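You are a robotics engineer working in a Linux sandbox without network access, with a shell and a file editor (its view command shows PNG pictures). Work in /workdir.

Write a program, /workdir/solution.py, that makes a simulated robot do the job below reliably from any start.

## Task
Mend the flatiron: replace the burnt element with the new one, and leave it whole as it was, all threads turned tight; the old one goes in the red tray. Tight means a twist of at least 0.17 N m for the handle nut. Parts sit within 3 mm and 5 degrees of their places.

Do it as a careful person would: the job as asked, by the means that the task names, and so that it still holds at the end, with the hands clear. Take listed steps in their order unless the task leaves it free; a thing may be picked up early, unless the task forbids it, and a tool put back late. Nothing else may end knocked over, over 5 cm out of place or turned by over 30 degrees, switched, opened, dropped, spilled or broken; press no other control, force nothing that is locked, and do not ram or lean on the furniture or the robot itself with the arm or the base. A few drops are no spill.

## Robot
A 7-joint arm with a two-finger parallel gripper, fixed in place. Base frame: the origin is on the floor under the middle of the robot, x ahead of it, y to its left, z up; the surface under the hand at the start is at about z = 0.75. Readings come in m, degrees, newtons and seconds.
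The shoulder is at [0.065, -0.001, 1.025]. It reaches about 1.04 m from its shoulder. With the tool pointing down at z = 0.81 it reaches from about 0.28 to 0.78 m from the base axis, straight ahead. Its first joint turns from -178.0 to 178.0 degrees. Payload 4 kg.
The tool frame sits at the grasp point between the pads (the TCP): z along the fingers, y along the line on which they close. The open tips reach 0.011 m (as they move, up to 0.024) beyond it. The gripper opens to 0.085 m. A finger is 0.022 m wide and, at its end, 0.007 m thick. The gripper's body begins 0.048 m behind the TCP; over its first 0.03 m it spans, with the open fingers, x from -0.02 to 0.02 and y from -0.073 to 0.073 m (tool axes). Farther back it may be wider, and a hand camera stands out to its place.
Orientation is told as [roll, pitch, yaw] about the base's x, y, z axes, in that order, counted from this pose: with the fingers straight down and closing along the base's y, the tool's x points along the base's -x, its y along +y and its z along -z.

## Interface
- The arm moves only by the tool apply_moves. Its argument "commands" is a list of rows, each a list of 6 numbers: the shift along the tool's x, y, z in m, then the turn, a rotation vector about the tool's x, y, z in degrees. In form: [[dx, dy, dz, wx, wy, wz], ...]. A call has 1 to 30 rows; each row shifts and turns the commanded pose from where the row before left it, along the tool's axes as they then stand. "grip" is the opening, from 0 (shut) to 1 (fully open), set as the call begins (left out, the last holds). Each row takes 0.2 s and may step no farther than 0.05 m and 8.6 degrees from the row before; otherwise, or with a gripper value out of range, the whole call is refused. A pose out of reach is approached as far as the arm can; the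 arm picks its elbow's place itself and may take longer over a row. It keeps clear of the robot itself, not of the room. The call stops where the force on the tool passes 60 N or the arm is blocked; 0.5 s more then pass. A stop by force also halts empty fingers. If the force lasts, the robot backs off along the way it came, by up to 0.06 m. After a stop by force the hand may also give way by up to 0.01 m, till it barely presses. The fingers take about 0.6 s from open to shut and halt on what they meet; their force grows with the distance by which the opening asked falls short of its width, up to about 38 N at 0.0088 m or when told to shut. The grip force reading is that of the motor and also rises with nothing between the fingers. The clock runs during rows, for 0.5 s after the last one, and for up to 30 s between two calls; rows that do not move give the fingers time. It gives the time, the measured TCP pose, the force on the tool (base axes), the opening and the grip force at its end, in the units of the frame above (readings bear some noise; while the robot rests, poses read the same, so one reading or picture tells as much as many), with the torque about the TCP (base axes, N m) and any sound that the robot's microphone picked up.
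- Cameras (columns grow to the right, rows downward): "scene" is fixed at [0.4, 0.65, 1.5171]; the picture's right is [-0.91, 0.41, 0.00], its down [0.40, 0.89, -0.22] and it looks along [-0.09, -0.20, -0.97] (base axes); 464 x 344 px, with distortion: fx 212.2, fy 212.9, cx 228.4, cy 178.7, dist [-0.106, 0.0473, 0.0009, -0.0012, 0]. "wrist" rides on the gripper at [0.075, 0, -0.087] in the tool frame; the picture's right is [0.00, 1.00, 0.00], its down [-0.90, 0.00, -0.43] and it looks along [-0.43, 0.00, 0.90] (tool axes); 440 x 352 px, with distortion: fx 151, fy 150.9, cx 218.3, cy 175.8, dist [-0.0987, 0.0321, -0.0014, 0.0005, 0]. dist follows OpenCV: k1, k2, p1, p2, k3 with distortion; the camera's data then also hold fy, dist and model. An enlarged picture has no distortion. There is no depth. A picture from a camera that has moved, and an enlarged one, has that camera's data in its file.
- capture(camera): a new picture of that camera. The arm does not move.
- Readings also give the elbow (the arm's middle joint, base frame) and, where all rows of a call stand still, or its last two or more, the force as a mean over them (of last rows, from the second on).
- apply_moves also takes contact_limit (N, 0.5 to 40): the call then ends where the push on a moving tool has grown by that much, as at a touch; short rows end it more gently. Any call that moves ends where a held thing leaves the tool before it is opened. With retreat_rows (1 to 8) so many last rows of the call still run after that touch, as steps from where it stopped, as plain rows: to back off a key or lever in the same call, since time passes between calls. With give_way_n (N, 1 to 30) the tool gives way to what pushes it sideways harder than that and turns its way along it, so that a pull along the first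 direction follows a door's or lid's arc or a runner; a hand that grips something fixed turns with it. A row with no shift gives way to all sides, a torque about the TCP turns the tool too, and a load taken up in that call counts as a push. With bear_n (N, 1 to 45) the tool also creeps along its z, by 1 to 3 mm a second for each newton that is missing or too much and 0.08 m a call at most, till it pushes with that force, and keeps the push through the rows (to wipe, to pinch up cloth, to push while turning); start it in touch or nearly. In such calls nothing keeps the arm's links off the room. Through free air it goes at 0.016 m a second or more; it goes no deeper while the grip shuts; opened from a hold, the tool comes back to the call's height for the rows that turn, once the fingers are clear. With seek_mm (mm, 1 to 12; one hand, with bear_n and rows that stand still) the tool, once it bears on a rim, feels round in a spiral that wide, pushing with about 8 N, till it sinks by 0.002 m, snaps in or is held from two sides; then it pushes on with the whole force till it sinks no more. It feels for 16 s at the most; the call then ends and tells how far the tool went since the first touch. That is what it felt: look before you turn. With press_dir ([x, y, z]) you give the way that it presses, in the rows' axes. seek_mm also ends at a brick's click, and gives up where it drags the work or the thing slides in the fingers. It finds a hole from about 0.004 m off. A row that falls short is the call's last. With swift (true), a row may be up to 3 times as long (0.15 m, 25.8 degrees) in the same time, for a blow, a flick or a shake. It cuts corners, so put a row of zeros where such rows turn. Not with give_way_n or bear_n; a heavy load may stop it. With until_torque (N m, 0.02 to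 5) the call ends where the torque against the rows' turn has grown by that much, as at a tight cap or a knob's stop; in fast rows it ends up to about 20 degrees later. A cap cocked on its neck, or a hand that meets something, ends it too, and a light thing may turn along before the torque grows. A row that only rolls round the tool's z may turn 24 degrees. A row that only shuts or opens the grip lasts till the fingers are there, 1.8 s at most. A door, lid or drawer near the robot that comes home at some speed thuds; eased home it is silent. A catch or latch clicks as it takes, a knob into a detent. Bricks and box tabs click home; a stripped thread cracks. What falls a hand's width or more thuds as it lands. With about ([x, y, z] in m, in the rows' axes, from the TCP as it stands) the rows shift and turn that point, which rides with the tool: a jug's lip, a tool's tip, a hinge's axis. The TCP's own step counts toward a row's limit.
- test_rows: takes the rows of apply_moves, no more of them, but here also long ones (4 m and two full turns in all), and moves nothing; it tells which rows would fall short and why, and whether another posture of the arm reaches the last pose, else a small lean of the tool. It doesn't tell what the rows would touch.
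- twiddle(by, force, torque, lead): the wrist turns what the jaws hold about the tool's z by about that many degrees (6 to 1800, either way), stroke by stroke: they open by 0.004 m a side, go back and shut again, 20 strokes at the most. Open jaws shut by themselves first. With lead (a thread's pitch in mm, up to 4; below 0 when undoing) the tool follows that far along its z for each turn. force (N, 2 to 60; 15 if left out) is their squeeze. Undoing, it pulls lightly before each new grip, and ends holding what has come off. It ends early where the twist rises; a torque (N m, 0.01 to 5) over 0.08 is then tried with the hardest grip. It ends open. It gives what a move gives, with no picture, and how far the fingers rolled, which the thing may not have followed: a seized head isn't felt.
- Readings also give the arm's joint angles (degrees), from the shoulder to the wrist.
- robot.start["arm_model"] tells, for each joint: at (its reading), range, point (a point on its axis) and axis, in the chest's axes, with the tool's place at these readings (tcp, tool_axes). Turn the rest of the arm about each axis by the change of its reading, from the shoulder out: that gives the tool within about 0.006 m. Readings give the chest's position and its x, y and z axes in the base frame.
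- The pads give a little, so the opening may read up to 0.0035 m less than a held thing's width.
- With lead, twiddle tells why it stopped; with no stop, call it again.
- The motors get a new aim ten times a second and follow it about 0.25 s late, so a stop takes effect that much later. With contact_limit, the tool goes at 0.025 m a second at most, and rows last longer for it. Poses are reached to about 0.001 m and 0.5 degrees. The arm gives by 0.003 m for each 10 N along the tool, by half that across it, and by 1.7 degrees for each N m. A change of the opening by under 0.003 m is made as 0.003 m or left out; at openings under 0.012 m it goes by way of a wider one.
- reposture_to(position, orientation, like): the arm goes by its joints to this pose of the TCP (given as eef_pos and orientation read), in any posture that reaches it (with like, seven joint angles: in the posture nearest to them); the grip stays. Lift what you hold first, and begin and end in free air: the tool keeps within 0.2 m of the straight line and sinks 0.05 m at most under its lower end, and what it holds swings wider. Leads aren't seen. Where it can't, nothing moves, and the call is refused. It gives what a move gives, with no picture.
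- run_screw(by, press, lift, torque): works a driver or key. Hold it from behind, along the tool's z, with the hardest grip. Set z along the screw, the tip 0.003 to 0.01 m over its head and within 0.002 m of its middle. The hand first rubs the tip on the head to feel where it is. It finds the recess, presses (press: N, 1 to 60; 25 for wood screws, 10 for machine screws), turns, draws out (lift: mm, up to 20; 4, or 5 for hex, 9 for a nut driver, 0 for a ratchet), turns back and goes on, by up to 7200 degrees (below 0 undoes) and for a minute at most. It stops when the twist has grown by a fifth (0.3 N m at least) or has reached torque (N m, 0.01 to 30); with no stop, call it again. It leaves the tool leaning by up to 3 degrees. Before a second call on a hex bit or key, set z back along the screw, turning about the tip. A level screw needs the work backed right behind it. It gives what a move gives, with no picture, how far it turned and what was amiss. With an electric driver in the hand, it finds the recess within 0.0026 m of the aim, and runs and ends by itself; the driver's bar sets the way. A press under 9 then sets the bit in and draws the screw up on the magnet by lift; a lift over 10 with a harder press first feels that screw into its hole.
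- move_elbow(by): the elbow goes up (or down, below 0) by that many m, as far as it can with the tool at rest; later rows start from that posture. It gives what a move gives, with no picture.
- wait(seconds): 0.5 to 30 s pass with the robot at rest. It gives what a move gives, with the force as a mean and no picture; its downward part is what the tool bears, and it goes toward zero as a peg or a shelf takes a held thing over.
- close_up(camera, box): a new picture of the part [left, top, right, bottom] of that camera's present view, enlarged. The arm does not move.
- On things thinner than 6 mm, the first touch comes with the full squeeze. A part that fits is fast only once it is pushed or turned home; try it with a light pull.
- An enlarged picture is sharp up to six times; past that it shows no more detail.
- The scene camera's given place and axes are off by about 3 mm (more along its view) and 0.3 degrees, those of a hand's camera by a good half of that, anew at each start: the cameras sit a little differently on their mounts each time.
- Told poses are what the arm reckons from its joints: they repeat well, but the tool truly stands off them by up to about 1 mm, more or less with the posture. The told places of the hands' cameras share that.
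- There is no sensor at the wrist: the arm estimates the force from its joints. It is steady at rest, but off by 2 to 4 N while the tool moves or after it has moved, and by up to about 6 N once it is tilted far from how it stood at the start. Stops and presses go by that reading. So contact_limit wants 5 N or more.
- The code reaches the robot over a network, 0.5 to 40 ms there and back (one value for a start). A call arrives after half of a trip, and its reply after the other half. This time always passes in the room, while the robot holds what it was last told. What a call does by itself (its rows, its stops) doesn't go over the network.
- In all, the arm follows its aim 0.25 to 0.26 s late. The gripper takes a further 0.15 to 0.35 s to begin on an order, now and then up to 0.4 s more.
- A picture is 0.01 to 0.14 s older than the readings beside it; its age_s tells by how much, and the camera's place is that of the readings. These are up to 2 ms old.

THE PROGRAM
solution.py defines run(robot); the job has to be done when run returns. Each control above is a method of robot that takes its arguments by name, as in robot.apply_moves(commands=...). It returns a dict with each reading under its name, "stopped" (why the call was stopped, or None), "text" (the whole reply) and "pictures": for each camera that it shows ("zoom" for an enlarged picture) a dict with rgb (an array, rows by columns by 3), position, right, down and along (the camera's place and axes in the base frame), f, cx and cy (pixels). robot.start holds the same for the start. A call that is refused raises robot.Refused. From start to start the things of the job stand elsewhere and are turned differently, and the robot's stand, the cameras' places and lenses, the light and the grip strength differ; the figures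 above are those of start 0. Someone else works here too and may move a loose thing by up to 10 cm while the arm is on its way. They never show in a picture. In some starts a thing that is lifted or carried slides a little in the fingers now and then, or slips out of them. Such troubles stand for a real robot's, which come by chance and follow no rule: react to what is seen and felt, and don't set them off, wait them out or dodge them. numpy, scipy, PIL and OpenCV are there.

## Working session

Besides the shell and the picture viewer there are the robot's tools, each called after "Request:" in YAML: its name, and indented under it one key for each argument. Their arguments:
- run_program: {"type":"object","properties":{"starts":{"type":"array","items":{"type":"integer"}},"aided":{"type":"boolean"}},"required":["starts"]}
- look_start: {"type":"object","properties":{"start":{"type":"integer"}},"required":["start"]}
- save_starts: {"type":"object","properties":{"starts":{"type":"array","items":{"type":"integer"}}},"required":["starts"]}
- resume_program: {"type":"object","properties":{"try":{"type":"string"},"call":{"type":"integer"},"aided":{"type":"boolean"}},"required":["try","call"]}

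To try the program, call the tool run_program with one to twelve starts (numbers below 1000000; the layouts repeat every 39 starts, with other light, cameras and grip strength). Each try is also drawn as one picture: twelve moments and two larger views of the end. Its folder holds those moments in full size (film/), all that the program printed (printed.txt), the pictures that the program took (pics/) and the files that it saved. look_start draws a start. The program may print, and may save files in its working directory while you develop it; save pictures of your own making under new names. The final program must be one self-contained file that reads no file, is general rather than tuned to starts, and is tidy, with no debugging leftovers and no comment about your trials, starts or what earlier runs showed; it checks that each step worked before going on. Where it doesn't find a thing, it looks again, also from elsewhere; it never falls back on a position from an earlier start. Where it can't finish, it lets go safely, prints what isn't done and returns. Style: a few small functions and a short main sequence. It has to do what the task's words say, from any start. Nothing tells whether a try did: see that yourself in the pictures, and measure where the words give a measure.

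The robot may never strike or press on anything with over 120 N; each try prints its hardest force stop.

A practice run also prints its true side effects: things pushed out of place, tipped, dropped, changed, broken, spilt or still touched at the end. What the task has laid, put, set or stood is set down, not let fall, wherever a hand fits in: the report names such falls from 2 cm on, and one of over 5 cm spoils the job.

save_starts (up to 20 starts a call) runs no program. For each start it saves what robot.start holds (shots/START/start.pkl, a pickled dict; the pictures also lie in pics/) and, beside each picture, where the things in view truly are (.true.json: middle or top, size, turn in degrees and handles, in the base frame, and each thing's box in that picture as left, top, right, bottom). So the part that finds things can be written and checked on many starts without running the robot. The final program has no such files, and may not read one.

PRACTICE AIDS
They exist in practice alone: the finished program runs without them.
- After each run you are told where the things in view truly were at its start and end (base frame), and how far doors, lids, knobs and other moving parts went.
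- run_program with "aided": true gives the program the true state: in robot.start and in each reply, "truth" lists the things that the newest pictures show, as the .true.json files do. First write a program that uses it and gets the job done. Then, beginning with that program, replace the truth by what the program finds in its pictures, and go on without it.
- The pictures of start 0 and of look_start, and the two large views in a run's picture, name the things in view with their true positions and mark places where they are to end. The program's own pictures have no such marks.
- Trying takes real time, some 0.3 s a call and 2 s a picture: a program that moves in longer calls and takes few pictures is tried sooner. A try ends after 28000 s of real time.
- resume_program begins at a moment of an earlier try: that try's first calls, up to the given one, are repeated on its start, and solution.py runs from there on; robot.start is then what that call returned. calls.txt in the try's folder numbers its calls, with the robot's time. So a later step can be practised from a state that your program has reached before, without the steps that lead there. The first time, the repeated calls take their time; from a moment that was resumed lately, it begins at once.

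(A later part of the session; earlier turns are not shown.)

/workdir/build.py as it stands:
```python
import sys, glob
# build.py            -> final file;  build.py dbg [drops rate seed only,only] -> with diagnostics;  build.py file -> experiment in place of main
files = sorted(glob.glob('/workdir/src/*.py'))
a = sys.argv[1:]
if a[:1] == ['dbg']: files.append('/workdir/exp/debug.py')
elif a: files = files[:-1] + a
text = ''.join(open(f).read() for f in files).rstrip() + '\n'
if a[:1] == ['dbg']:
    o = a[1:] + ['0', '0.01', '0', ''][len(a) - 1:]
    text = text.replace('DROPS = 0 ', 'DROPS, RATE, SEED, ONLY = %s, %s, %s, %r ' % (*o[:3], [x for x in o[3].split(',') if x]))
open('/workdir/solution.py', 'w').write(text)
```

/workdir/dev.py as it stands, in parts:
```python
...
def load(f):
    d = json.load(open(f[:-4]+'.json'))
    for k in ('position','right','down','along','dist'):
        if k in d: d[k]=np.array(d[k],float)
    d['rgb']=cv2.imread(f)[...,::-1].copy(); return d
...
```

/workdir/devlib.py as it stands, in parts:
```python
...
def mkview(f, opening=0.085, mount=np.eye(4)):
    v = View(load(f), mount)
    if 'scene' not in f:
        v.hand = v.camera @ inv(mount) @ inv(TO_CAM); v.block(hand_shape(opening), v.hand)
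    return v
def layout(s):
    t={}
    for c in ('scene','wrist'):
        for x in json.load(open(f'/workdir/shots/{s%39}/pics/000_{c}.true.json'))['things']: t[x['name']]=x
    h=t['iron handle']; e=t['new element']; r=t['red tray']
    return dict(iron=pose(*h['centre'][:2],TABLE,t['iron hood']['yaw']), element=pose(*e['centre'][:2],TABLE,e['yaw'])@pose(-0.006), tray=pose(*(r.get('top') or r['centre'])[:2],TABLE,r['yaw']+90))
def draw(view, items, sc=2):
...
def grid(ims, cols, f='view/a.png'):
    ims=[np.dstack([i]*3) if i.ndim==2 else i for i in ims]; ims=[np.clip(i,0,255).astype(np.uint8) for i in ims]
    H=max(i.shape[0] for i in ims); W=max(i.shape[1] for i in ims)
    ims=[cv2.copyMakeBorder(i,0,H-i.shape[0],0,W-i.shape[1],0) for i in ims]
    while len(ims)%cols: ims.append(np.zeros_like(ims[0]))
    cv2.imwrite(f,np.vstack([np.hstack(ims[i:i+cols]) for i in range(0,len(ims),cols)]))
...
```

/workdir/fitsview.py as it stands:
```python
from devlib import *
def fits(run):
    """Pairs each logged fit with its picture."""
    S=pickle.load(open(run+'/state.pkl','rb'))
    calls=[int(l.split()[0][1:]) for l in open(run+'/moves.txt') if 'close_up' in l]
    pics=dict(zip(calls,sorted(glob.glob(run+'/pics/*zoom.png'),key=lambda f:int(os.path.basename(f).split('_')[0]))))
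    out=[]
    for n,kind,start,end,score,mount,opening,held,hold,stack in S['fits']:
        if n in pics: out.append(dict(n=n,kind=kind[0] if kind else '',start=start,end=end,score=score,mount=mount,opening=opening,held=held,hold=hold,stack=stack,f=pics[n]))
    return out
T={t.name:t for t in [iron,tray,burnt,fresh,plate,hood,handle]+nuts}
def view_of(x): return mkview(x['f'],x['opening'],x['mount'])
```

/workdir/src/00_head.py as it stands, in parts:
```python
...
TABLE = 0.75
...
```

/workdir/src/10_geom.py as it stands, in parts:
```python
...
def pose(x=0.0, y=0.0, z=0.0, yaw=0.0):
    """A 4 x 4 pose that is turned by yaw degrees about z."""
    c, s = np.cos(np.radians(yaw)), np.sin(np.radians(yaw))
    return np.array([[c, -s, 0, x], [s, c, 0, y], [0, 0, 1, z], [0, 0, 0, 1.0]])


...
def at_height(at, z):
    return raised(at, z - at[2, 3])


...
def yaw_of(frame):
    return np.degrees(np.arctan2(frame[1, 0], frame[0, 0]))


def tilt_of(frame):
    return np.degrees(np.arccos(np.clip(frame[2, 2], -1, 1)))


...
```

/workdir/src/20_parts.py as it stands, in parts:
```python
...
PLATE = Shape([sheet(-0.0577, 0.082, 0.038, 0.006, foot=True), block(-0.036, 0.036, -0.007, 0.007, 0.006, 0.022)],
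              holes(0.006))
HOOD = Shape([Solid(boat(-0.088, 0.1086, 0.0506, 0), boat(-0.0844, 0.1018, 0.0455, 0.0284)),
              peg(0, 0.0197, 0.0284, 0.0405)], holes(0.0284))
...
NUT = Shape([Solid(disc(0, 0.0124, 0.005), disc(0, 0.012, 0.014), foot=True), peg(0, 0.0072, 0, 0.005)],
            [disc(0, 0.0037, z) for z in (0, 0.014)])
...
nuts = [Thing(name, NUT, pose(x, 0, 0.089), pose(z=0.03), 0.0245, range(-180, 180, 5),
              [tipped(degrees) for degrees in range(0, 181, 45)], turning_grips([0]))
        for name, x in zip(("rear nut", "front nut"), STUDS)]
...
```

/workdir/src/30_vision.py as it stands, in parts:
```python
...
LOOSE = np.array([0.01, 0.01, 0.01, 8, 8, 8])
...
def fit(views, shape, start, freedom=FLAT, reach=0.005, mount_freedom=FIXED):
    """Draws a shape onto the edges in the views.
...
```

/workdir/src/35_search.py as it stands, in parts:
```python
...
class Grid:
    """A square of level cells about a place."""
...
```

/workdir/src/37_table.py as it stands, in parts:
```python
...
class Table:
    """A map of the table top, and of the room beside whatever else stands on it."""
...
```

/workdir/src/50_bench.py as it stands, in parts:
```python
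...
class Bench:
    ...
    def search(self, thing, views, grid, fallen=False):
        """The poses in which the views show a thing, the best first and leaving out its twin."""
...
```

```bash
cd /workdir && grep -n -E "MISHAP|!!|search" runs/022_start39/log.txt | cut -c1-420 | head -30; sed -n 78,98p runs/022_start39/moves.txt | cut -c1-170
```

```text
1:   0.0 #0   search iron (0.3621 0.3101 0.7501 y-142.2 t0.0)
2:  17.3 #9   search iron (0.3634 0.3162 0.7492 y-142.6 t0.0)
3:  17.3 #9   search new element (0.2405 0.5165 0.7504 y2.5 t0.1)
4:  17.3 #9   search red tray (0.5521 0.2681 0.7474 y-136.4 t0.1)
13:   !! 148.5 #77 apply_moves n16 {} p[0.3994, 0.3427, 0.898] o[0.0, 0.1, -35.1] F[1.0, -0.3, -0.1] M[-0.04, 0.08, 0.11] w0.0 q3 -73.2 q7 56.7 stopped in row 1: the held thing left the tool; the commanded pose is now the measured one 
14: 148.5 #77 MISHAP ('the arm stopped in row 1: the held thing left the tool',) [('iron soleplate', [0.354, 0.307, 0.799], -142.0, 0), ('iron hood', [0.355, 0.308, 0.782], -142.0, 0), ('iron handle', [0.363, 0.314, 0.814], -142.0, 0), ('new element', [0.246, 0.514, 0.76], 3.0, 0), ('handle nut', [0.293, 0.385, 0.757], -52.0, 180), ('handle nut', [0.326, 0.286, 0.846], -142.0, 0), ('red tray', None, 134.0, None), ('r
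22: 175.0 #93   search rear nut (0.2933 0.3875 0.7498 y114.7 t0.0)
46:   !! 351.7 #197 apply_moves n13 {'contact_limit': 12} p[0.3623, 0.3154, 0.8871] o[-0.1, 0.0, -142.5] F[1.1, -1.3, 0.2] M[0.04, 0.21, 0.27] w0.0 q3 -63.7 q7 -48.6 stopped in row 9: the held thing left the tool; the commanded pose is now the measured one 
47: 351.7 #197 MISHAP ('the arm stopped in row 9: the held thing left the tool',) [('iron soleplate', [0.354, 0.307, 0.799], -142.0, 0), ('iron hood', [0.355, 0.308, 0.782], -142.0, 0), ('iron handle', [0.363, 0.314, 0.814], -142.0, 0), ('new element', [0.246, 0.514, 0.76], 3.0, 0), ('handle nut', [0.418, 0.17, 0.757], -172.0, 180), ('handle nut', [0.326, 0.286, 0.846], -142.0, 0), ('red tray', None, 134.0, None), ('
72:   !! 414.9 #238 apply_moves n23 {} p[0.204, 0.5027, 0.923] o[0.1, 0.0, 157.6] F[0.5, 0.1, 1.5] M[-0.06, 0.02, 0.05] w0.0 q3 -40.5 q7 -117.3 stopped in row 22: the held thing left the tool; the commanded pose is now the measured one 
73: 414.9 #238 MISHAP ('the arm stopped in row 22: the held thing left the tool',) [('iron soleplate', [0.354, 0.307, 0.799], -142.0, 0), ('iron hood', [0.355, 0.308, 0.782], -142.0, 0), ('iron handle', [0.363, 0.314, 0.814], -142.0, 0), ('new element', [0.246, 0.514, 0.76], 3.0, 0), ('handle nut', [0.418, 0.17, 0.757], -172.0, 180), ('handle nut', [0.326, 0.286, 0.846], -142.0, 0), ('red tray', None, 134.0, None), (
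78: 434.3 #252   search hood (0.1989 0.5079 0.7510 y174.0 t0.1)
86: 466.2 #268 MISHAP ('something lies where the hood was to go',) [('iron soleplate', [0.354, 0.307, 0.799], -142.0, 0), ('iron hood', [0.355, 0.308, 0.782], -142.0, 0), ('iron handle', [0.363, 0.314, 0.814], -142.0, 0), ('new element', [0.246, 0.514, 0.76], 3.0, 0), ('handle nut', [0.418, 0.17, 0.757], -172.0, 180), ('handle nut', [0.326, 0.286, 0.846], -142.0, 0), ('red tray', None, 134.0, None), ('red tray', [0.5
89: 471.3 #271 MISHAP ('no room to lay the hood down',) [('iron soleplate', [0.354, 0.307, 0.799], -142.0, 0), ('iron hood', [0.355, 0.308, 0.782], -142.0, 0), ('iron handle', [0.363, 0.314, 0.814], -142.0, 0), ('new element', [0.246, 0.514, 0.76], 3.0, 0), ('handle nut', [0.418, 0.17, 0.757], -172.0, 180), ('handle nut', [0.326, 0.286, 0.846], -142.0, 0), ('red tray', None, 134.0, None), ('red tray', [0.553, 0.266, 
91: 472.2 #272 MISHAP ('no room to lay the hood down',) [('iron soleplate', [0.354, 0.307, 0.799], -142.0, 0), ('iron hood', [0.355, 0.308, 0.782], -142.0, 0), ('iron handle', [0.363, 0.314, 0.814], -142.0, 0), ('new element', [0.246, 0.514, 0.76], 3.0, 0), ('handle nut', [0.418, 0.17, 0.757], -172.0, 180), ('handle nut', [0.326, 0.286, 0.846], -142.0, 0), ('red tray', None, 134.0, None), ('red tray', [0.553, 0.266, 
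93: 473.1 #273 MISHAP ('no room to lay the hood down',) [('iron soleplate', [0.354, 0.307, 0.799], -142.0, 0), ('iron hood', [0.355, 0.308, 0.782], -142.0, 0), ('iron handle', [0.363, 0.314, 0.814], -142.0, 0), ('new element', [0.246, 0.514, 0.76], 3.0, 0), ('handle nut', [0.418, 0.17, 0.757], -172.0, 180), ('handle nut', [0.326, 0.286, 0.846], -142.0, 0), ('red tray', None, 134.0, None), ('red tray', [0.553, 0.266, 
95: 474.1 #274 MISHAP ('no room to lay the hood down',) [('iron soleplate', [0.354, 0.307, 0.799], -142.0, 0), ('iron hood', [0.355, 0.308, 0.782], -142.0, 0), ('iron handle', [0.363, 0.314, 0.814], -142.0, 0), ('new element', [0.246, 0.514, 0.76], 3.0, 0), ('handle nut', [0.418, 0.17, 0.757], -172.0, 180), ('handle nut', [0.326, 0.286, 0.846], -142.0, 0), ('red tray', None, 134.0, None), ('red tray', [0.553, 0.266, 
97: 474.1 #274 MISHAP ('gave up on the hood',) [('iron soleplate', [0.354, 0.307, 0.799], -142.0, 0), ('iron hood', [0.355, 0.308, 0.782], -142.0, 0), ('iron handle', [0.363, 0.314, 0.814], -142.0, 0), ('new element', [0.246, 0.514, 0.76], 3.0, 0), ('handle nut', [0.418, 0.17, 0.757], -172.0, 180), ('handle nut', [0.326, 0.286, 0.846], -142.0, 0), ('red tray', None, 134.0, None), ('red tray', [0.553, 0.266, 0.764], -
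99: 474.1 #274 MISHAP ('no room to lay the hood down',) [('iron soleplate', [0.354, 0.307, 0.799], -142.0, 0), ('iron hood', [0.355, 0.308, 0.782], -142.0, 0), ('iron handle', [0.363, 0.314, 0.814], -142.0, 0), ('new element', [0.246, 0.514, 0.76], 3.0, 0), ('handle nut', [0.418, 0.17, 0.757], -172.0, 180), ('handle nut', [0.326, 0.286, 0.846], -142.0, 0), ('red tray', None, 134.0, None), ('red tray', [0.553, 0.266, 
149.7 #78 apply_moves n1 {'grip': 0.16470588235294117} p[0.3995, 0.3426, 0.898] o[0.0, 0.1, -35.1] F[1.1, -0.3, -0.1] M[-0.05, 0.1, 0.1] w0.014 q3 -73.2 q7 56.7  
150.4 #79 apply_moves n1 {} p[0.3991, 0.3423, 0.9101] o[0.1, 0.1, -35.1] F[0.9, -1.4, -0.1] M[0.15, 0.04, 0.25] w0.014 q3 -73.8 q7 57.5  
154.2 #80 apply_moves n16 {} p[0.3228, 0.283, 0.9096] o[0.1, 0.1, -142.7] F[0.9, 0.0, 0.8] M[-0.09, 0.12, -0.05] w0.014 q3 -53.1 q7 -38.7  
#81 close_up {'camera': 'wrist', 'box': [119, 41, 316, 199]}
155.1 #82 apply_moves n1 {} p[0.3229, 0.2831, 0.9095] o[0.1, 0.1, -142.6] F[0.9, 0.0, 0.8] M[-0.1, 0.12, -0.06] w0.014 q3 -53.1 q7 -38.6  
159.3 #83 apply_moves n18 {} p[0.4352, 0.3301, 0.9102] o[0.0, 0.2, -20.1] F[-0.2, -1.3, 0.9] M[0.01, -0.04, 0.09] w0.014 q3 -75.9 q7 76.3  
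#84 close_up {'camera': 'wrist', 'box': [163, 87, 273, 175]}
162.1 #85 apply_moves n6 {} p[0.4357, 0.3303, 1.1495] o[0.1, 0.1, -20.2] F[0.1, -0.3, -0.4] M[0.02, -0.04, 0.16] w0.014 q3 -77.4 q7 91.8  
167.4 #86 reposture_to n0 {} p[0.4098, 0.0875, 1.1492] o[0.2, 10.0, -165.8] F[-0.4, -0.3, 0.0] M[0.01, -0.13, 0.05] w0.014 q3 -32.6 q7 0.6  
#87 close_up {'camera': 'wrist', 'box': [70, 0, 370, 239]}
168.9 #88 apply_moves n1 {} p[0.4092, 0.0867, 1.1504] o[0.2, 10.0, -165.8] F[-0.1, -1.1, -0.9] M[0.1, -0.13, 0.1] w0.014 q3 -32.5 q7 0.9  
171.1 #89 reposture_to n0 {} p[0.3093, 0.2597, 1.1501] o[0.2, 10.0, -134.0] F[0.3, -0.1, 0.5] M[-0.15, -0.08, 0.04] w0.014 q3 -47.3 q7 0.4  
#90 close_up {'camera': 'wrist', 'box': [70, 0, 370, 239]}
171.8 #91 apply_moves n1 {} p[0.3097, 0.2594, 1.15] o[0.1, 10.0, -134.1] F[0.1, -0.3, 0.6] M[-0.14, -0.08, 0.04] w0.014 q3 -47.3 q7 0.4  
175.0 #92 reposture_to n0 {} p[0.1342, 0.3522, 1.1498] o[0.1, 9.7, -101.9] F[0.4, 0.4, 0.2] M[-0.28, 0.06, 0.11] w0.014 q3 -62.2 q7 0.0  
#93 close_up {'camera': 'wrist', 'box': [70, 0, 370, 239]}
181.1 #94 apply_moves n18 {} p[0.3305, 0.3735, 0.9097] o[0.1, 0.0, -20.2] F[0.9, -0.6, 0.5] M[0.08, 0.14, 0.12] w0.014 q3 -62.2 q7 69.8  
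#95 close_up {'camera': 'wrist', 'box': [163, 86, 273, 174]}
183.1 #96 apply_moves n4 {'grip': 0.4764705882352941} p[0.2928, 0.3867, 0.9095] o[0.1, 0.0, -20.2] F[1.0, 0.2, 0.5] M[-0.04, 0.11, 0.21] w0.0409 q3 -61.9 q7 64.9  
184.4 #97 apply_moves n3 {} p[0.2919, 0.3866, 0.8042] o[0.0, 0.0, -20.2] F[1.0, -1.2, 0.0] M[0.2, 0.21, 0.09] w0.0409 q3 -53.7 q7 57.0  
185.9 #98 apply_moves n5 {'contact_limit': 8} p[0.2921, 0.3865, 0.7793] o[0.0, 0.0, -20.2] F[0.4, -0.4, -0.3] M[0.05, 0.08, 0.09] w0.0409 q3 -51.3 q7 55.2  
```

```bash
cd /workdir && cat > t19.py <<'EOF'
from fitsview import *
class B(Bench):
    def __init__(s): s.stack=[burnt, plate, hood, handle, nuts[1]]; s.places={}; s.held=None
run='runs/022_start39'
calls=[int(l.split()[0][1:]) for l in open(run+'/moves.txt') if 'close_up' in l]
pics=dict(zip(calls,sorted(glob.glob(run+'/pics/*zoom.png'),key=lambda f:int(os.path.basename(f).split('_')[0]))))
F=fits(run); mount=F[-1]['mount']; L=layout(39); b=B()
b.places={iron:L['iron'],fresh:L['element'],tray:L['tray'],nuts[0]:pose(.399,.343,.86)}
for ns,span in (((87,90,93),.32),((95,),.16)):
    views=[mkview(pics[n],.014,mount) for n in ns]; t=time.time()
    r=b.search(nuts[0],views,Grid(b.places[nuts[0]] if span>.2 else pose(.293,.385),span),fallen=True)
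    print(time.time()-t)
    for a in r[:8]: print(a[:3,3].round(4), round(tilt_of(a)), round(fit(views,NUT,a,LOOSE)[1],2))
print([c for c in calls if 238<c<260])
b.stack=[burnt,plate]; b.places[hood]=pose(.2,.5,.86)
views=[mkview(pics[n],.014,mount) for n in (246,249,252)]; t=time.time()
r=b.search(hood,views,Grid(b.places[hood],.32),fallen=True); print(time.time()-t)
for a in r[:8]: print(a[:3,3].round(4), round(tilt_of(a)), round(yaw_of(a)), round(fit(views,HOOD,a,LOOSE)[1],2))
EOF
python3 t19.py
```

```text
4.909350633621216
[0.2947 0.3873 0.7435] 6 0.88
[0.2948 0.3873 0.7434] 6 0.85
[0.2931 0.3877 0.7617] 175 0.65
[0.4707 0.2009 0.7692] 92 0.65
[0.475  0.197  0.7613] 94 0.64
[0.4823 0.1895 0.7575] 92 0.64
[0.483  0.1886 0.7595] 92 0.64
1.7389450073242188
[0.2936 0.386  0.7582] 177 0.95
[0.2935 0.3859 0.7582] 176 0.94
[0.2936 0.386  0.7581] 177 0.94
[0.2936 0.386  0.7582] 177 0.94
[0.2935 0.3861 0.7588] 177 0.94
[0.2935 0.386  0.7585] 177 0.94
[0.2934 0.3859 0.7585] 175 0.94
[0.2934 0.3859 0.7584] 176 0.94
[243, 246, 249, 252, 254]
30.199848890304565
[0.2001 0.51   0.7529] 6 174 0.84
[0.2001 0.5099 0.7529] 6 174 0.84
[0.1999 0.5099 0.7529] 6 174 0.84
[0.2001 0.51   0.7527] 6 174 0.84
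[0.2001 0.5098 0.7527] 5 174 0.84
[0.2002 0.5098 0.7527] 5 174 0.84
[0.2002 0.5098 0.7527] 6 174 0.84
[0.2002 0.5099 0.7526] 6 174 0.84
```

```bash
cd /workdir && python3 build.py dbg 2 0.002 && grep -n "^DROPS" solution.py
```

```text
1296:DROPS, RATE, SEED, ONLY = 2, 0.002, 0, []   # set by build.py: how many things the harness lets fall in a try
```

Request:
run_program:
  starts: [47,52,39,41,60]
  aided: true

```text
start 47: the program ran to its end; ended at 1086 s after 635 calls; force stops 0; side effects: none; picture: runs/023_start47/film.png
truly, at the start (base frame, m): iron soleplate middle [0.521, 0.454, 0.799], turned -133.0 degrees; iron hood middle [0.522, 0.454, 0.782], turned -133.0 degrees; iron handle middle [0.529, 0.462, 0.814], turned -133.0 degrees; new element middle [0.288, 0.431, 0.76], turned 148.0 degrees; handle nut middle [0.56, 0.496, 0.846], turned -133.0 degrees; handle nut middle [0.498, 0.428, 0.846], turned -133.0 degrees; red tray top [0.673, 0.26, 0.754], turned 151.0 degrees; red tray middle [0.673, 0.26, 0.764], turned -29.0 degrees
truly, at the end (base frame, m): iron soleplate middle [0.522, 0.451, 0.799], turned -133.0 degrees; iron hood middle [0.521, 0.452, 0.781], turned -133.0 degrees; iron handle middle [0.528, 0.459, 0.814], turned -133.0 degrees; handle nut middle [0.56, 0.493, 0.846], turned -85.0 degrees; handle nut middle [0.498, 0.426, 0.846], turned -147.0 degrees; burnt element middle [0.67, 0.256, 0.764], turned 62.0 degrees; red tray top [0.673, 0.26, 0.754], turned 151.0 degrees; red tray middle [0.673, 0.26, 0.764], turned -29.0 degrees; leaflet middle [0.301, 0.669, 0.874], turned -41.0 degrees; upturned basket middle [0.582, 0.716, 0.786], turned 150.0 degrees
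 212.8 #98 MISHAP ('the arm the held thing left the tool',) [('iron soleplate', [0.482, 0.
 665.8 #349 MISHAP ('the arm the held thing left the tool',) [('iron soleplate', [0.482, 0
the rear nut is tight at about 0.48 N m
the front nut is tight at about 0.32 N m
1083.7 #633 LEAVE_HOLD None real 1500

start 52: the program ran to its end; ended at 1579 s after 861 calls; force stops 0; side effects: none; picture: runs/023_start52/film.png
truly, at the start (base frame, m): iron soleplate middle [0.558, 0.433, 0.799], turned -168.0 degrees; iron hood middle [0.559, 0.433, 0.782], turned -168.0 degrees; iron handle middle [0.569, 0.435, 0.814], turned -168.0 degrees; new element middle [0.377, 0.537, 0.76], turned -51.0 degrees; handle nut middle [0.614, 0.445, 0.846], turned -168.0 degrees; handle nut middle [0.524, 0.426, 0.846], turned -168.0 degrees; red tray top [0.78, 0.327, 0.754], turned 143.0 degrees
truly, at the end (base frame, m): iron soleplate middle [0.555, 0.433, 0.799], turned -168.0 degrees; iron hood middle [0.556, 0.434, 0.781], turned -169.0 degrees; iron handle middle [0.565, 0.436, 0.814], turned -168.0 degrees; handle nut middle [0.611, 0.445, 0.846], turned 146.0 degrees; handle nut middle [0.52, 0.426, 0.846], turned -34.0 degrees; burnt element middle [0.774, 0.324, 0.764], turned 53.0 degrees; red tray top [0.78, 0.327, 0.754], turned 143.0 degrees; red tray middle [0.78, 0.327, 0.764], turned -37.0 degrees
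 373.5 #182 MISHAP ('the arm the held thing left the tool',) [('iron soleplate', [0.514, 0
 427.0 #209 MISHAP ('the arm was held up on its way',) [('iron soleplate', [0.514, 0.431, 
 455.8 #226 MISHAP ('the arm was held up on its way',) [('iron soleplate', [0.514, 0.431, 
 587.2 #296 MISHAP ("can't find the front nut",) [('iron soleplate', [0.514, 0.431, 0.799]
 698.1 #346 MISHAP ('the fingers missed the front nut',) [('iron soleplate', [0.514, 0.431
1576.4 #857 LEAVE_HOLD None real 2186

start 39: the program ran to its end; ended at 959 s after 577 calls; force stops 0; side effects: none; picture: runs/023_start39/film.png
truly, at the start (base frame, m): iron soleplate middle [0.354, 0.307, 0.799], turned -142.0 degrees; iron hood middle [0.354, 0.308, 0.782], turned -142.0 degrees; iron handle middle [0.363, 0.314, 0.814], turned -142.0 degrees; new element middle [0.246, 0.514, 0.76], turned 3.0 degrees; handle nut middle [0.399, 0.342, 0.846], turned -142.0 degrees; handle nut middle [0.326, 0.286, 0.846], turned -142.0 degrees; red tray top [0.553, 0.266, 0.754], turned 134.0 degrees; leaflet middle [0.011, 0.68, 0.874], turned -46.0 degrees
truly, at the end (base frame, m): iron soleplate middle [0.352, 0.308, 0.799], turned -143.0 degrees; iron hood middle [0.353, 0.31, 0.781], turned -143.0 degrees; iron handle middle [0.361, 0.315, 0.814], turned -143.0 degrees; handle nut middle [0.398, 0.342, 0.846], turned -149.0 degrees; handle nut middle [0.324, 0.287, 0.846], turned -172.0 degrees; burnt element middle [0.549, 0.265, 0.764], turned 44.0 degrees; red tray top [0.553, 0.266, 0.754], turned 134.0 degrees; red tray middle [0.553, 0.266, 0.764], turned -46.0 degrees
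the rear nut is tight at about 0.44 N m
 762.6 #439 MISHAP ('the arm stopped in row 7: the held thing left the tool',) [('iron sol
the front nut is tight at about 0.47 N m
 956.3 #575 LEAVE_HOLD None real 1272

start 41: the program ran to its end; ended at 1292 s after 773 calls; force stops 0; side effects: none; picture: runs/023_start41/film.png
truly, at the start (base frame, m): iron soleplate middle [0.336, 0.377, 0.799], turned 165.0 degrees; iron hood middle [0.337, 0.377, 0.782], turned 165.0 degrees; iron handle middle [0.347, 0.374, 0.814], turned 165.0 degrees; new element middle [0.075, 0.528, 0.76], turned -50.0 degrees; handle nut middle [0.391, 0.362, 0.846], turned 165.0 degrees; handle nut middle [0.302, 0.386, 0.846], turned 165.0 degrees; red tray top [0.568, 0.235, 0.754], turned 145.0 degrees
truly, at the end (base frame, m): iron soleplate middle [0.333, 0.377, 0.799], turned 163.0 degrees; iron hood middle [0.333, 0.378, 0.781], turned 163.0 degrees; iron handle middle [0.343, 0.375, 0.814], turned 164.0 degrees; handle nut middle [0.388, 0.361, 0.846], turned 146.0 degrees; handle nut middle [0.299, 0.387, 0.846], turned -61.0 degrees; burnt element middle [0.564, 0.228, 0.764], turned 55.0 degrees; red tray top [0.568, 0.235, 0.754], turned 145.0 degrees; red tray middle [0.568, 0.235, 0.764], turned -35.0 degrees; upturned basket middle [0.441, 0.716, 0.786], turned 150.0 degrees; leaflet middle [0.115, 0.73, 0.874], turned -49.0 degrees
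 579.7 #316 MISHAP ('the arm the held thing left the tool',) [('iron soleplate', [0.336, 0
the rear nut is tight at about 0.37 N m
1000.7 #585 MISHAP ('the front nut has seized above its seat',) [('iron soleplate', [0.334
the front nut is tight at about 0.37 N m
1289.4 #771 LEAVE_HOLD None real 1974

start 60: the program ran to its end; ended at 1177 s after 536 calls; force stops 0; side effects: none; picture: runs/023_start60/film.png
truly, at the start (base frame, m): iron soleplate middle [0.467, 0.237, 0.799], turned -164.0 degrees; iron hood middle [0.468, 0.237, 0.782], turned -164.0 degrees; iron handle middle [0.478, 0.24, 0.814], turned -164.0 degrees; new element middle [0.165, 0.43, 0.76], turned 126.0 degrees; handle nut middle [0.522, 0.253, 0.846], turned -164.0 degrees; handle nut middle [0.434, 0.227, 0.846], turned -164.0 degrees; red tray top [0.707, 0.145, 0.754], turned 136.0 degrees; leaflet middle [0.266, 0.576, 0.874], turned -45.0 degrees; upturned basket middle [0.547, 0.61, 0.786], turned 150.0 degrees; red tray middle [0.707, 0.145, 0.764], turned -44.0 degrees
truly, at the end (base frame, m): iron soleplate middle [0.466, 0.237, 0.799], turned -164.0 degrees; pressure plate middle [0.428, 0.287, 0.761], turned -164.0 degrees; iron hood middle [0.456, 0.388, 0.771], turned -141.0 degrees; iron handle middle [0.647, 0.297, 0.775], turned -180.0 degrees; new element middle [0.471, 0.237, 0.77], turned -164.0 degrees; handle nut middle [0.319, 0.297, 0.757], turned 146.0 degrees; handle nut middle [0.592, 0.016, 0.757], turned -124.0 degrees; burnt element middle [0.703, 0.141, 0.764], turned 46.0 degrees; red tray top [0.707, 0.145, 0.754], turned 136.0 degrees; red tray middle [0.707, 0.145, 0.764], turned -44.0 degrees
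 519.9 #287 MISHAP ('the arm stopped in row 6: the held thing left the tool',) [('iron sol
 579.7 #311 MISHAP ('the fingers missed the pressure plate',) [('iron soleplate', [0.466, 
 639.9 #333 MISHAP ('the fingers missed the pressure plate',) [('iron soleplate', [0.466, 
 698.9 #355 MISHAP ('the fingers missed the pressure plate',) [('iron soleplate', [0.466, 
 758.0 #377 MISHAP ('the fingers missed the pressure plate',) [('iron soleplate', [0.466, 
1172.8 #532 LEAVE_HOLD pressure plate real 1504
```

```bash
cd /workdir; cat > lg.sh <<'EOF'
#!/bin/bash
# lg.sh run from to [width]: log lines between two clock times
awk -v a=$2 -v b=$3 '{t=($1=="!!")?$2:$1; if (t+0>0) c=t+0; if (c>=a && c<=b) print}' runs/$1/log.txt | sed -E "s/\[\('iron sole.*//; s/ +/ /g" | cut -c1-${4:-190}
EOF
chmod +x lg.sh; ./lg.sh 023_start60 505 645 230
```

```text
 511.9 #282 lowered False over 6.4 [-1.9, 1.5, -2.9] True
 516.5 #284 THREAD_ON (0.0000 0.0000 0.0000 y0.0 t0.0) pressure plate real 640
 518.3 #286 fit ['FLAT'] score 0.81 moved -0.0 -0.4 -0.4 -0.1 0.0 -0.0 (0.4769 0.2404 0.7496 y-164.1 t0.1) 
 518.3 #286 fit ['SNUG'] score 0.79 moved -0.1 0.1 0.0 -0.0 0.0 -0.2 (0.4770 0.2403 0.7496 y-164.2 t0.1) 
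 !! 519.9 #287 apply_moves n6 {} p[0.4783, 0.2405, 0.9013] o[0.3, -0.1, -164.1] F[0.8, 2.9, 1.3] M[-0.35, 0.14, -0.05] w0.0 q3 -53.6 q7 -45.1 stopped in row 6: the held thing left the tool; the commanded pose is now the measured o
 519.9 #287 MISHAP ('the arm stopped in row 6: the held thing left the tool',) 
the arm stopped in row 6: the held thing left the tool
 519.9 #287 LEAVE_HOLD pressure plate real 645
 523.5 #291 fit ['FLAT'] score 0.51 moved 0.4 0.7 -0.4 0.0 0.1 0.1 (0.4768 0.2395 0.7496 y-164.1 t0.1) 
 523.5 #291 fit ['SNUG'] score 0.17 moved 0.8 -1.2 -0.0 0.0 -0.0 -0.8 (0.4757 0.2404 0.7636 y-164.9 t0.1) 
 523.5 #291 seated pressure plate False
 525.1 #292 PICK_UP pressure plate None real 649
 534.9 #301 search pressure plate 3 fallen 3 (0.4403 0.2918 0.7648 y-164.6 t1.7) (0.4403 0.2918 0.7648 y-164.6 t1.7) (0.4403 0.2918 0.7648 y-164.5 t1.7) cpu 21.5 
 563.6 #307 search pressure plate 3 fallen 7 (0.4399 0.2910 0.7656 y-164.2 t0.1) (0.4400 0.2910 0.7655 y-164.2 t0.1) (0.4399 0.2910 0.7655 y-164.2 t0.1) cpu 9.4 
 563.6 #307 fit ['LOOSE'] score 0.62 moved -0.0 -0.0 -0.0 -0.0 -0.0 -0.0 (0.4400 0.2910 0.7655 y-164.2 t0.1) 
 563.6 #307 examined pressure plate True (0.4399 0.2910 0.7656 y-164.2 t0.1)
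 563.6 #307 grip pressure plate [0] hand (0.4400 0.2910 0.7986 y-164.2 t0.1) twist -22
 579.7 #311 MISHAP ('the fingers missed the pressure plate',) 
the fingers missed the pressure plate
 579.7 #311 LEAVE_HOLD pressure plate real 715
 583.4 #314 PICK_UP pressure plate None real 718
 593.0 #323 search pressure plate 3 fallen 3 (0.4403 0.2918 0.7645 y-164.5 t1.5) (0.4403 0.2918 0.7645 y-164.5 t1.5) (0.4403 0.2918 0.7645 y-164.5 t1.5) cpu 22.3 
 622.8 #329 search pressure plate 3 fallen 7 (0.4401 0.2911 0.7648 y-164.1 t0.1) (0.4401 0.2911 0.7648 y-164.1 t0.1) (0.4401 0.2911 0.7648 y-164.1 t0.1) cpu 10.6 
 622.8 #329 fit ['LOOSE'] score 0.61 moved 0.0 0.0 -0.0 -0.0 0.0 -0.0 (0.4401 0.2911 0.7648 y-164.1 t0.1) 
 622.8 #329 examined pressure plate True (0.4401 0.2911 0.7648 y-164.1 t0.1)
 622.8 #329 grip pressure plate [0] hand (0.4400 0.2911 0.7978 y-164.1 t0.1) twist -22
 639.9 #333 MISHAP ('the fingers missed the pressure plate',) 
the fingers missed the pressure plate
 639.9 #333 LEAVE_HOLD pressure plate real 794
 643.2 #336 PICK_UP pressure plate None real 796
```

```bash
cd /workdir && ./lg.sh 023_start52 365 800 260
```

```text
 370.1 #182 DROPPED front nut (0.4795 0.4328 0.8571 y-34.2 t0.5) [0.4787, 0.432, 0.8976]
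 373.5 #182 MISHAP ('the arm the held thing left the tool',) 
the arm the held thing left the tool
 373.5 #182 LEAVE_HOLD front nut real 486
 381.5 #186 fit ['FLAT'] score 0.80 moved -0.1 -0.2 -0.4 -0.1 -0.0 0.1 (0.5248 0.4304 0.7496 y177.1 t0.1) 
 381.5 #186 fit ['SNUG'] score 0.40 moved 0.7 -0.4 0.0 0.0 0.0 -0.0 (0.4782 0.4330 0.8386 y177.1 t0.1) 
 381.5 #186 seated front nut False
 382.4 #187 PICK_UP front nut None real 492
 393.7 #196 search front nut 3 fallen 2 (0.7356 0.2304 0.7689 y-34.0 t88.7) (0.7414 0.2276 0.7564 y-34.6 t97.6) cpu 3.8 [('handle nut', [0.682, 0.231, 0.757], 125.0, 0), ('handle nut', [0.479, 0.432, 0.852], -138.0, 0)]
 404.2 #202 search front nut 3 fallen 2 (0.7036 0.2554 0.7681 y-36.9 t94.1) (0.7334 0.2336 0.7643 y-36.8 t94.0) cpu 3.7 [('handle nut', [0.682, 0.231, 0.757], 125.0, 0), ('handle nut', [0.479, 0.432, 0.852], -138.0, 0)]
 404.2 #202 fit ['LOOSE'] score 0.59 moved 0.2 -2.4 -0.0 -0.1 0.0 -0.1 (0.7039 0.2555 0.7656 y-36.8 t94.0) 
 404.2 #202 examined front nut False (0.4785 0.4318 0.8676 y-34.2 t0.5)
 414.3 #208 search front nut 5 fallen 1 (0.2045 0.7876 0.8076 y135.0 t79.8) cpu 8.8 [('handle nut', [0.682, 0.231, 0.757], 125.0, 0), ('handle nut', [0.479, 0.432, 0.852], -138.0, 0)]
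 427.0 #209 MISHAP ('the arm was held up on its way',) 
the arm was held up on its way
 427.0 #209 LEAVE_HOLD None real 546
 427.8 #210 PICK_UP front nut None real 547
 436.6 #219 search front nut 3 fallen 1 (0.1647 0.3832 0.8016 y132.9 t102.8) cpu 4.3 [('handle nut', [0.682, 0.231, 0.757], 125.0, 0), ('handle nut', [0.479, 0.432, 0.852], -138.0, 0)]
 449.2 #225 search front nut 3 fallen 1 (0.2968 0.3715 0.7822 y152.9 t89.5) cpu 3.5 [('handle nut', [0.682, 0.231, 0.757], 125.0, 0), ('handle nut', [0.479, 0.432, 0.852], -138.0, 0)]
 449.2 #225 fit ['LOOSE'] score 0.60 moved -0.1 1.0 -0.0 0.1 -0.2 0.0 (0.2968 0.3714 0.7831 y152.7 t89.5) 
 449.2 #225 examined front nut True (0.2968 0.3715 0.7822 y-27.1 t89.5)
 449.2 #225 grip front nut [1] hand (0.3063 0.3900 0.7997 y-117.0 t29.5) twist 5
 455.8 #226 MISHAP ('the arm was held up on its way',) 
the arm was held up on its way
 455.8 #226 LEAVE_HOLD None real 578
 456.5 #227 PICK_UP front nut None real 579
 465.1 #236 search front nut 3 fallen 11 (0.1157 0.3895 0.7826 y-163.0 t99.7) (0.2998 0.2865 0.7738 y172.5 t98.8) (0.3325 0.2930 0.8221 y155.2 t103.3) cpu 3.1 [('handle nut', [0.682, 0.231, 0.757], 125.0, 0), ('handle nut', [0.479, 0.432, 0.852], -138.0, 0)]
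 476.6 #242 search front nut 3 fallen 0 cpu 3.7 [('handle nut', [0.682, 0.231, 0.757], 125.0, 0), ('handle nut', [0.479, 0.432, 0.852], -138.0, 0)]
 476.6 #242 examined front nut False (0.2968 0.3715 0.7822 y152.9 t89.5)
 485.8 #248 search front nut 3 fallen 0 cpu 4.1 [('handle nut', [0.682, 0.231, 0.757], 125.0, 0), ('handle nut', [0.479, 0.432, 0.852], -138.0, 0)]
 485.8 #248 examined front nut False (0.2968 0.3715 0.7822 y152.9 t89.5)
 495.5 #254 search front nut 3 fallen 0 cpu 3.3 [('handle nut', [0.682, 0.231, 0.757], 125.0, 0), ('handle nut', [0.479, 0.432, 0.852], -138.0, 0)]
 495.5 #254 examined front nut False (0.2968 0.3715 0.7822 y152.9 t89.5)
 505.8 #260 search front nut 5 fallen 7 (0.7286 0.2351 0.7680 y-35.0 t89.3) (0.7317 0.2331 0.7661 y-34.2 t89.5) (0.7328 0.2324 0.7660 y-34.3 t89.7) cpu 7.6 [('handle nut', [0.682, 0.231, 0.757], 125.0, 0), ('handle nut', [0.479, 0.432, 0.852], -138.0, 0)]
 520.7 #266 search front nut 3 fallen 1 (0.7366 0.2314 0.7603 y-36.5 t94.0) cpu 4.5 [('handle nut', [0.682, 0.231, 0.757], 125.0, 0), ('handle nut', [0.479, 0.432, 0.852], -138.0, 0)]
 520.7 #266 fit ['LOOSE'] score 0.57 moved -0.0 -0.1 0.0 0.0 -0.0 -0.2 (0.7366 0.2314 0.7602 y-36.5 t94.0) 
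 520.7 #266 examined front nut False (0.2968 0.3715 0.7822 y152.9 t89.5)
 534.1 #272 search front nut 3 fallen 0 cpu 4.2 [('handle nut', [0.682, 0.231, 0.757], 125.0, 0), ('handle nut', [0.479, 0.432, 0.852], -138.0, 0)]
 534.1 #272 examined front nut False (0.2968 0.3715 0.7822 y152.9 t89.5)
 544.0 #278 search front nut 3 fallen 0 cpu 3.8 [('handle nut', [0.682, 0.231, 0.757], 125.0, 0), ('handle nut', [0.479, 0.432, 0.852], -138.0, 0)]
 544.0 #278 examined front nut False (0.2968 0.3715 0.7822 y152.9 t89.5)
 559.9 #284 search front nut 7 fallen 2 (0.3299 0.2937 0.8213 y159.4 t102.7) (-0.0981 0.3708 0.7618 y-135.9 t100.5) cpu 8.2 [('handle nut', [0.682, 0.231, 0.757], 125.0, 0), ('handle nut', [0.479, 0.432, 0.852], -138.0, 0)]
 575.0 #290 search front nut 3 fallen 0 cpu 3.5 [('handle nut', [0.682, 0.231, 0.757], 125.0, 0), ('handle nut', [0.479, 0.432, 0.852], -138.0, 0)]
 575.0 #290 examined front nut False (0.2968 0.3715 0.7822 y152.9 t89.5)
 587.2 #296 search front nut 3 fallen 0 cpu 4.0 [('handle nut', [0.682, 0.231, 0.757], 125.0, 0), ('handle nut', [0.479, 0.432, 0.852], -138.0, 0)]
 587.2 #296 examined front nut False (0.2968 0.3715 0.7822 y152.9 t89.5)
 587.2 #296 MISHAP ("can't find the front nut",) 
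can't find the front nut
 587.2 #296 LEAVE_HOLD None real 733
 592.0 #297 PICK_UP front nut None real 735
 604.3 #306 search front nut 3 fallen 5 (0.4023 0.1080 0.7631 y147.6 t97.3) (0.4069 0.1078 0.7728 y147.5 t97.6) (0.4412 0.1051 0.8405 y148.4 t100.4) cpu 3.7 [('handle nut', [0.682, 0.231, 0.757], 125.0, 0), ('handle nut', [0.479, 0.432, 0.852], -138.0, 0)]
 616.0 #312 search front nut 3 fallen 0 cpu 3.9 [('handle nut', [0.682, 0.231, 0.757], 125.0, 0), ('handle nut', [0.479, 0.432, 0.852], -138.0, 0)]
 616.0 #312 examined front nut False (0.2968 0.3715 0.7822 y152.9 t89.5)
 628.5 #318 search front nut 3 fallen 0 cpu 4.1 [('handle nut', [0.682, 0.231, 0.757], 125.0, 0), ('handle nut', [0.479, 0.432, 0.852], -138.0, 0)]
 628.5 #318 examined front nut False (0.2968 0.3715 0.7822 y152.9 t89.5)
 638.0 #324 search front nut 5 fallen 4 (0.7176 0.2423 0.7794 y-36.5 t90.5) (0.7263 0.2359 0.7756 y-35.8 t89.6) (0.7381 0.2280 0.7720 y-34.2 t89.2) cpu 7.9 [('handle nut', [0.682, 0.231, 0.757], 125.0, 0), ('handle nut', [0.479, 0.432, 0.852], -138.0, 0)]
 653.3 #330 search front nut 3 fallen 0 cpu 4.3 [('handle nut', [0.682, 0.231, 0.757], 125.0, 0), ('handle nut', [0.479, 0.432, 0.852], -138.0, 0)]
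 653.3 #330 examined front nut False (0.2968 0.3715 0.7822 y152.9 t89.5)
 669.7 #336 search front nut 7 fallen 2 (-0.0853 0.3933 0.8023 y-156.0 t102.1) (-0.0849 0.3860 0.7821 y-156.2 t101.5) cpu 8.2 [('handle nut', [0.682, 0.231, 0.757], 125.0, 0), ('handle nut', [0.479, 0.432, 0.852], -138.0, 0)]
 686.0 #342 search front nut 3 fallen 3 (0.0722 0.3452 0.7628 y165.8 t89.7) (0.0729 0.3450 0.7717 y166.2 t89.5) (0.0700 0.3453 0.7956 y165.8 t88.6) cpu 3.2 [('handle nut', [0.682, 0.231, 0.757], 125.0, 0), ('handle nut', [0.479, 0.432, 0.852], -138.0, 0)]
 686.0 #342 fit ['LOOSE'] score 0.84 moved -2.6 -3.0 -0.0 -0.0 -0.1 0.1 (0.0747 0.3445 0.7598 y165.8 t89.6) 
 686.0 #342 examined front nut True (0.0722 0.3452 0.7623 y165.8 t90.0)
 686.0 #342 grip front nut [1] hand (0.0773 0.3655 0.7796 y-104.1 t30.0) twist -11
 698.1 #346 MISHAP ('the fingers missed the front nut',) 
the fingers missed the front nut
 698.1 #346 LEAVE_HOLD front nut real 856
 702.5 #349 PICK_UP front nut None real 859
 714.5 #358 search front nut 3 fallen 6 (0.3736 0.5015 0.8021 y-28.5 t90.5) (0.3495 0.5200 0.7622 y-41.5 t89.8) (0.3776 0.4999 0.7651 y-28.8 t91.6) cpu 5.1 [('handle nut', [0.682, 0.231, 0.757], 125.0, 0), ('handle nut', [0.479, 0.432, 0.852], -138.0, 0)]
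 728.2 #364 search front nut 3 fallen 0 cpu 4.3 [('handle nut', [0.682, 0.231, 0.757], 125.0, 0), ('handle nut', [0.479, 0.432, 0.852], -138.0, 0)]
 728.2 #364 examined front nut False (0.0719 0.3453 0.7623 y165.7 t90.0)
 739.7 #370 search front nut 3 fallen 1 (0.2943 0.3332 0.7597 y166.7 t93.8) cpu 4.9 [('handle nut', [0.682, 0.231, 0.757], 125.0, 0), ('handle nut', [0.479, 0.432, 0.852], -138.0, 0)]
 739.7 #370 fit ['LOOSE'] score 0.56 moved -0.8 0.9 0.3 1.6 0.8 0.0 (0.2952 0.3333 0.7605 y167.5 t95.4) 
 739.7 #370 examined front nut False (0.0719 0.3453 0.7623 y165.7 t90.0)
 751.7 #376 search front nut 5 fallen 6 (0.2562 0.7598 0.7905 y-45.5 t97.8) (0.3213 0.6994 0.7738 y-45.2 t101.6) (0.1938 0.7989 0.8102 y133.3 t79.7) cpu 9.9 [('handle nut', [0.682, 0.231, 0.757], 125.0, 0), ('handle nut', [0.479, 0.432, 0.852], -138.0, 0)]
 767.4 #377 MISHAP ('the arm was held up on its way',) 
the arm was held up on its way
 767.4 #377 LEAVE_HOLD None real 933
 768.2 #378 PICK_UP front nut None real 934
 777.1 #387 search front nut 3 fallen 3 (0.3795 0.4973 0.7749 y-27.0 t90.3) (0.3795 0.4974 0.7731 y-26.9 t90.1) (0.3803 0.4970 0.7720 y-26.8 t90.0) cpu 4.5 [('handle nut', [0.682, 0.231, 0.757], 125.0, 0), ('handle nut', [0.479, 0.432, 0.852], -138.0, 0)]
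 789.8 #393 search front nut 3 fallen 1 (0.4776 0.4331 0.8436 y17.3 t3.5) cpu 5.2 [('handle nut', [0.682, 0.231, 0.757], 125.0, 0), ('handle nut', [0.479, 0.432, 0.852], -138.0, 0)]
 789.8 #393 fit ['LOOSE'] score 0.71 moved 0.5 0.2 2.6 -0.5 -0.3 0.3 (0.4782 0.4334 0.8462 y17.6 t3.1) 
 789.8 #393 examined front nut True (0.4776 0.4331 0.8436 y167.2 t3.5)
 789.8 #393 grip front nut [0] hand (0.4795 0.4327 0.8736 y167.2 t3.5) twist -59
```

```bash
cd /workdir && cat >> fitsview.py <<'EOF'
def pics_of(run):
    calls=[int(l.split()[0][1:]) for l in open(run+'/moves.txt') if 'close_up' in l]
    return dict(zip(calls,sorted(glob.glob(run+'/pics/*zoom.png'),key=lambda f:int(os.path.basename(f).split('_')[0]))))
class B(Bench):
    def __init__(s, x=None):
        s.held=None
        if x: s.stack=[T[n] for n in x['stack']]; s.places={T[n]:a for n,a in x['places'].items()}
def searches(run):
    S=pickle.load(open(run+'/state.pkl','rb')); P=pics_of(run); out=[]
    tb=Table.__new__(Table); vars(tb).update(S['table']); g=Grid.__new__(Grid); vars(g).update(tb.grid); tb.grid=g
    for x in S['searches']:
        if not x['fallen']: continue
        g=Grid.__new__(Grid); g.corner,g.shape=x['corner'],x['shape']; x['grid']=g
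        x['close']=g.shape[0]<=80
        ns=[n for n in P if n<=x['n']]
        if x['close'] or x['views']==3: x['files']=[P[n] for n in ns[-x['views']:]]
        else: x['files']=last+[P[n] for n in ns[-2:]]
        if not x['close']: last=x['files']
        x['bench']=B(x); x['bench'].table=tb; out.append(x)
    return out
def views_of(x): return [mkview(f,x['opening'],x['mount']) for f in x['files']]
EOF
cat > t20.py <<'EOF'
from fitsview import *
X=searches('runs/023_start60'); x=X[1]; V=views_of(x)
at=x['found'][0]; good=fit(V,PLATE,at_height(at,TABLE),LOOSE); print(good[0][:3,3],good[1])
Y=searches('runs/023_start52'); y=[y for y in Y if y['n']==393][0]; W=views_of(y)
grid([draw(v,[(PLATE,at)],1) for v in V]+[draw(v,[(PLATE,good[0])],1) for v in V]+[draw(v,[(NUT,y['found'][0])],1) for v in W],3)
EOF
python3 t20.py
```

```text
[0.4399315  0.29107594 0.76558598] 0.643581081081081
```

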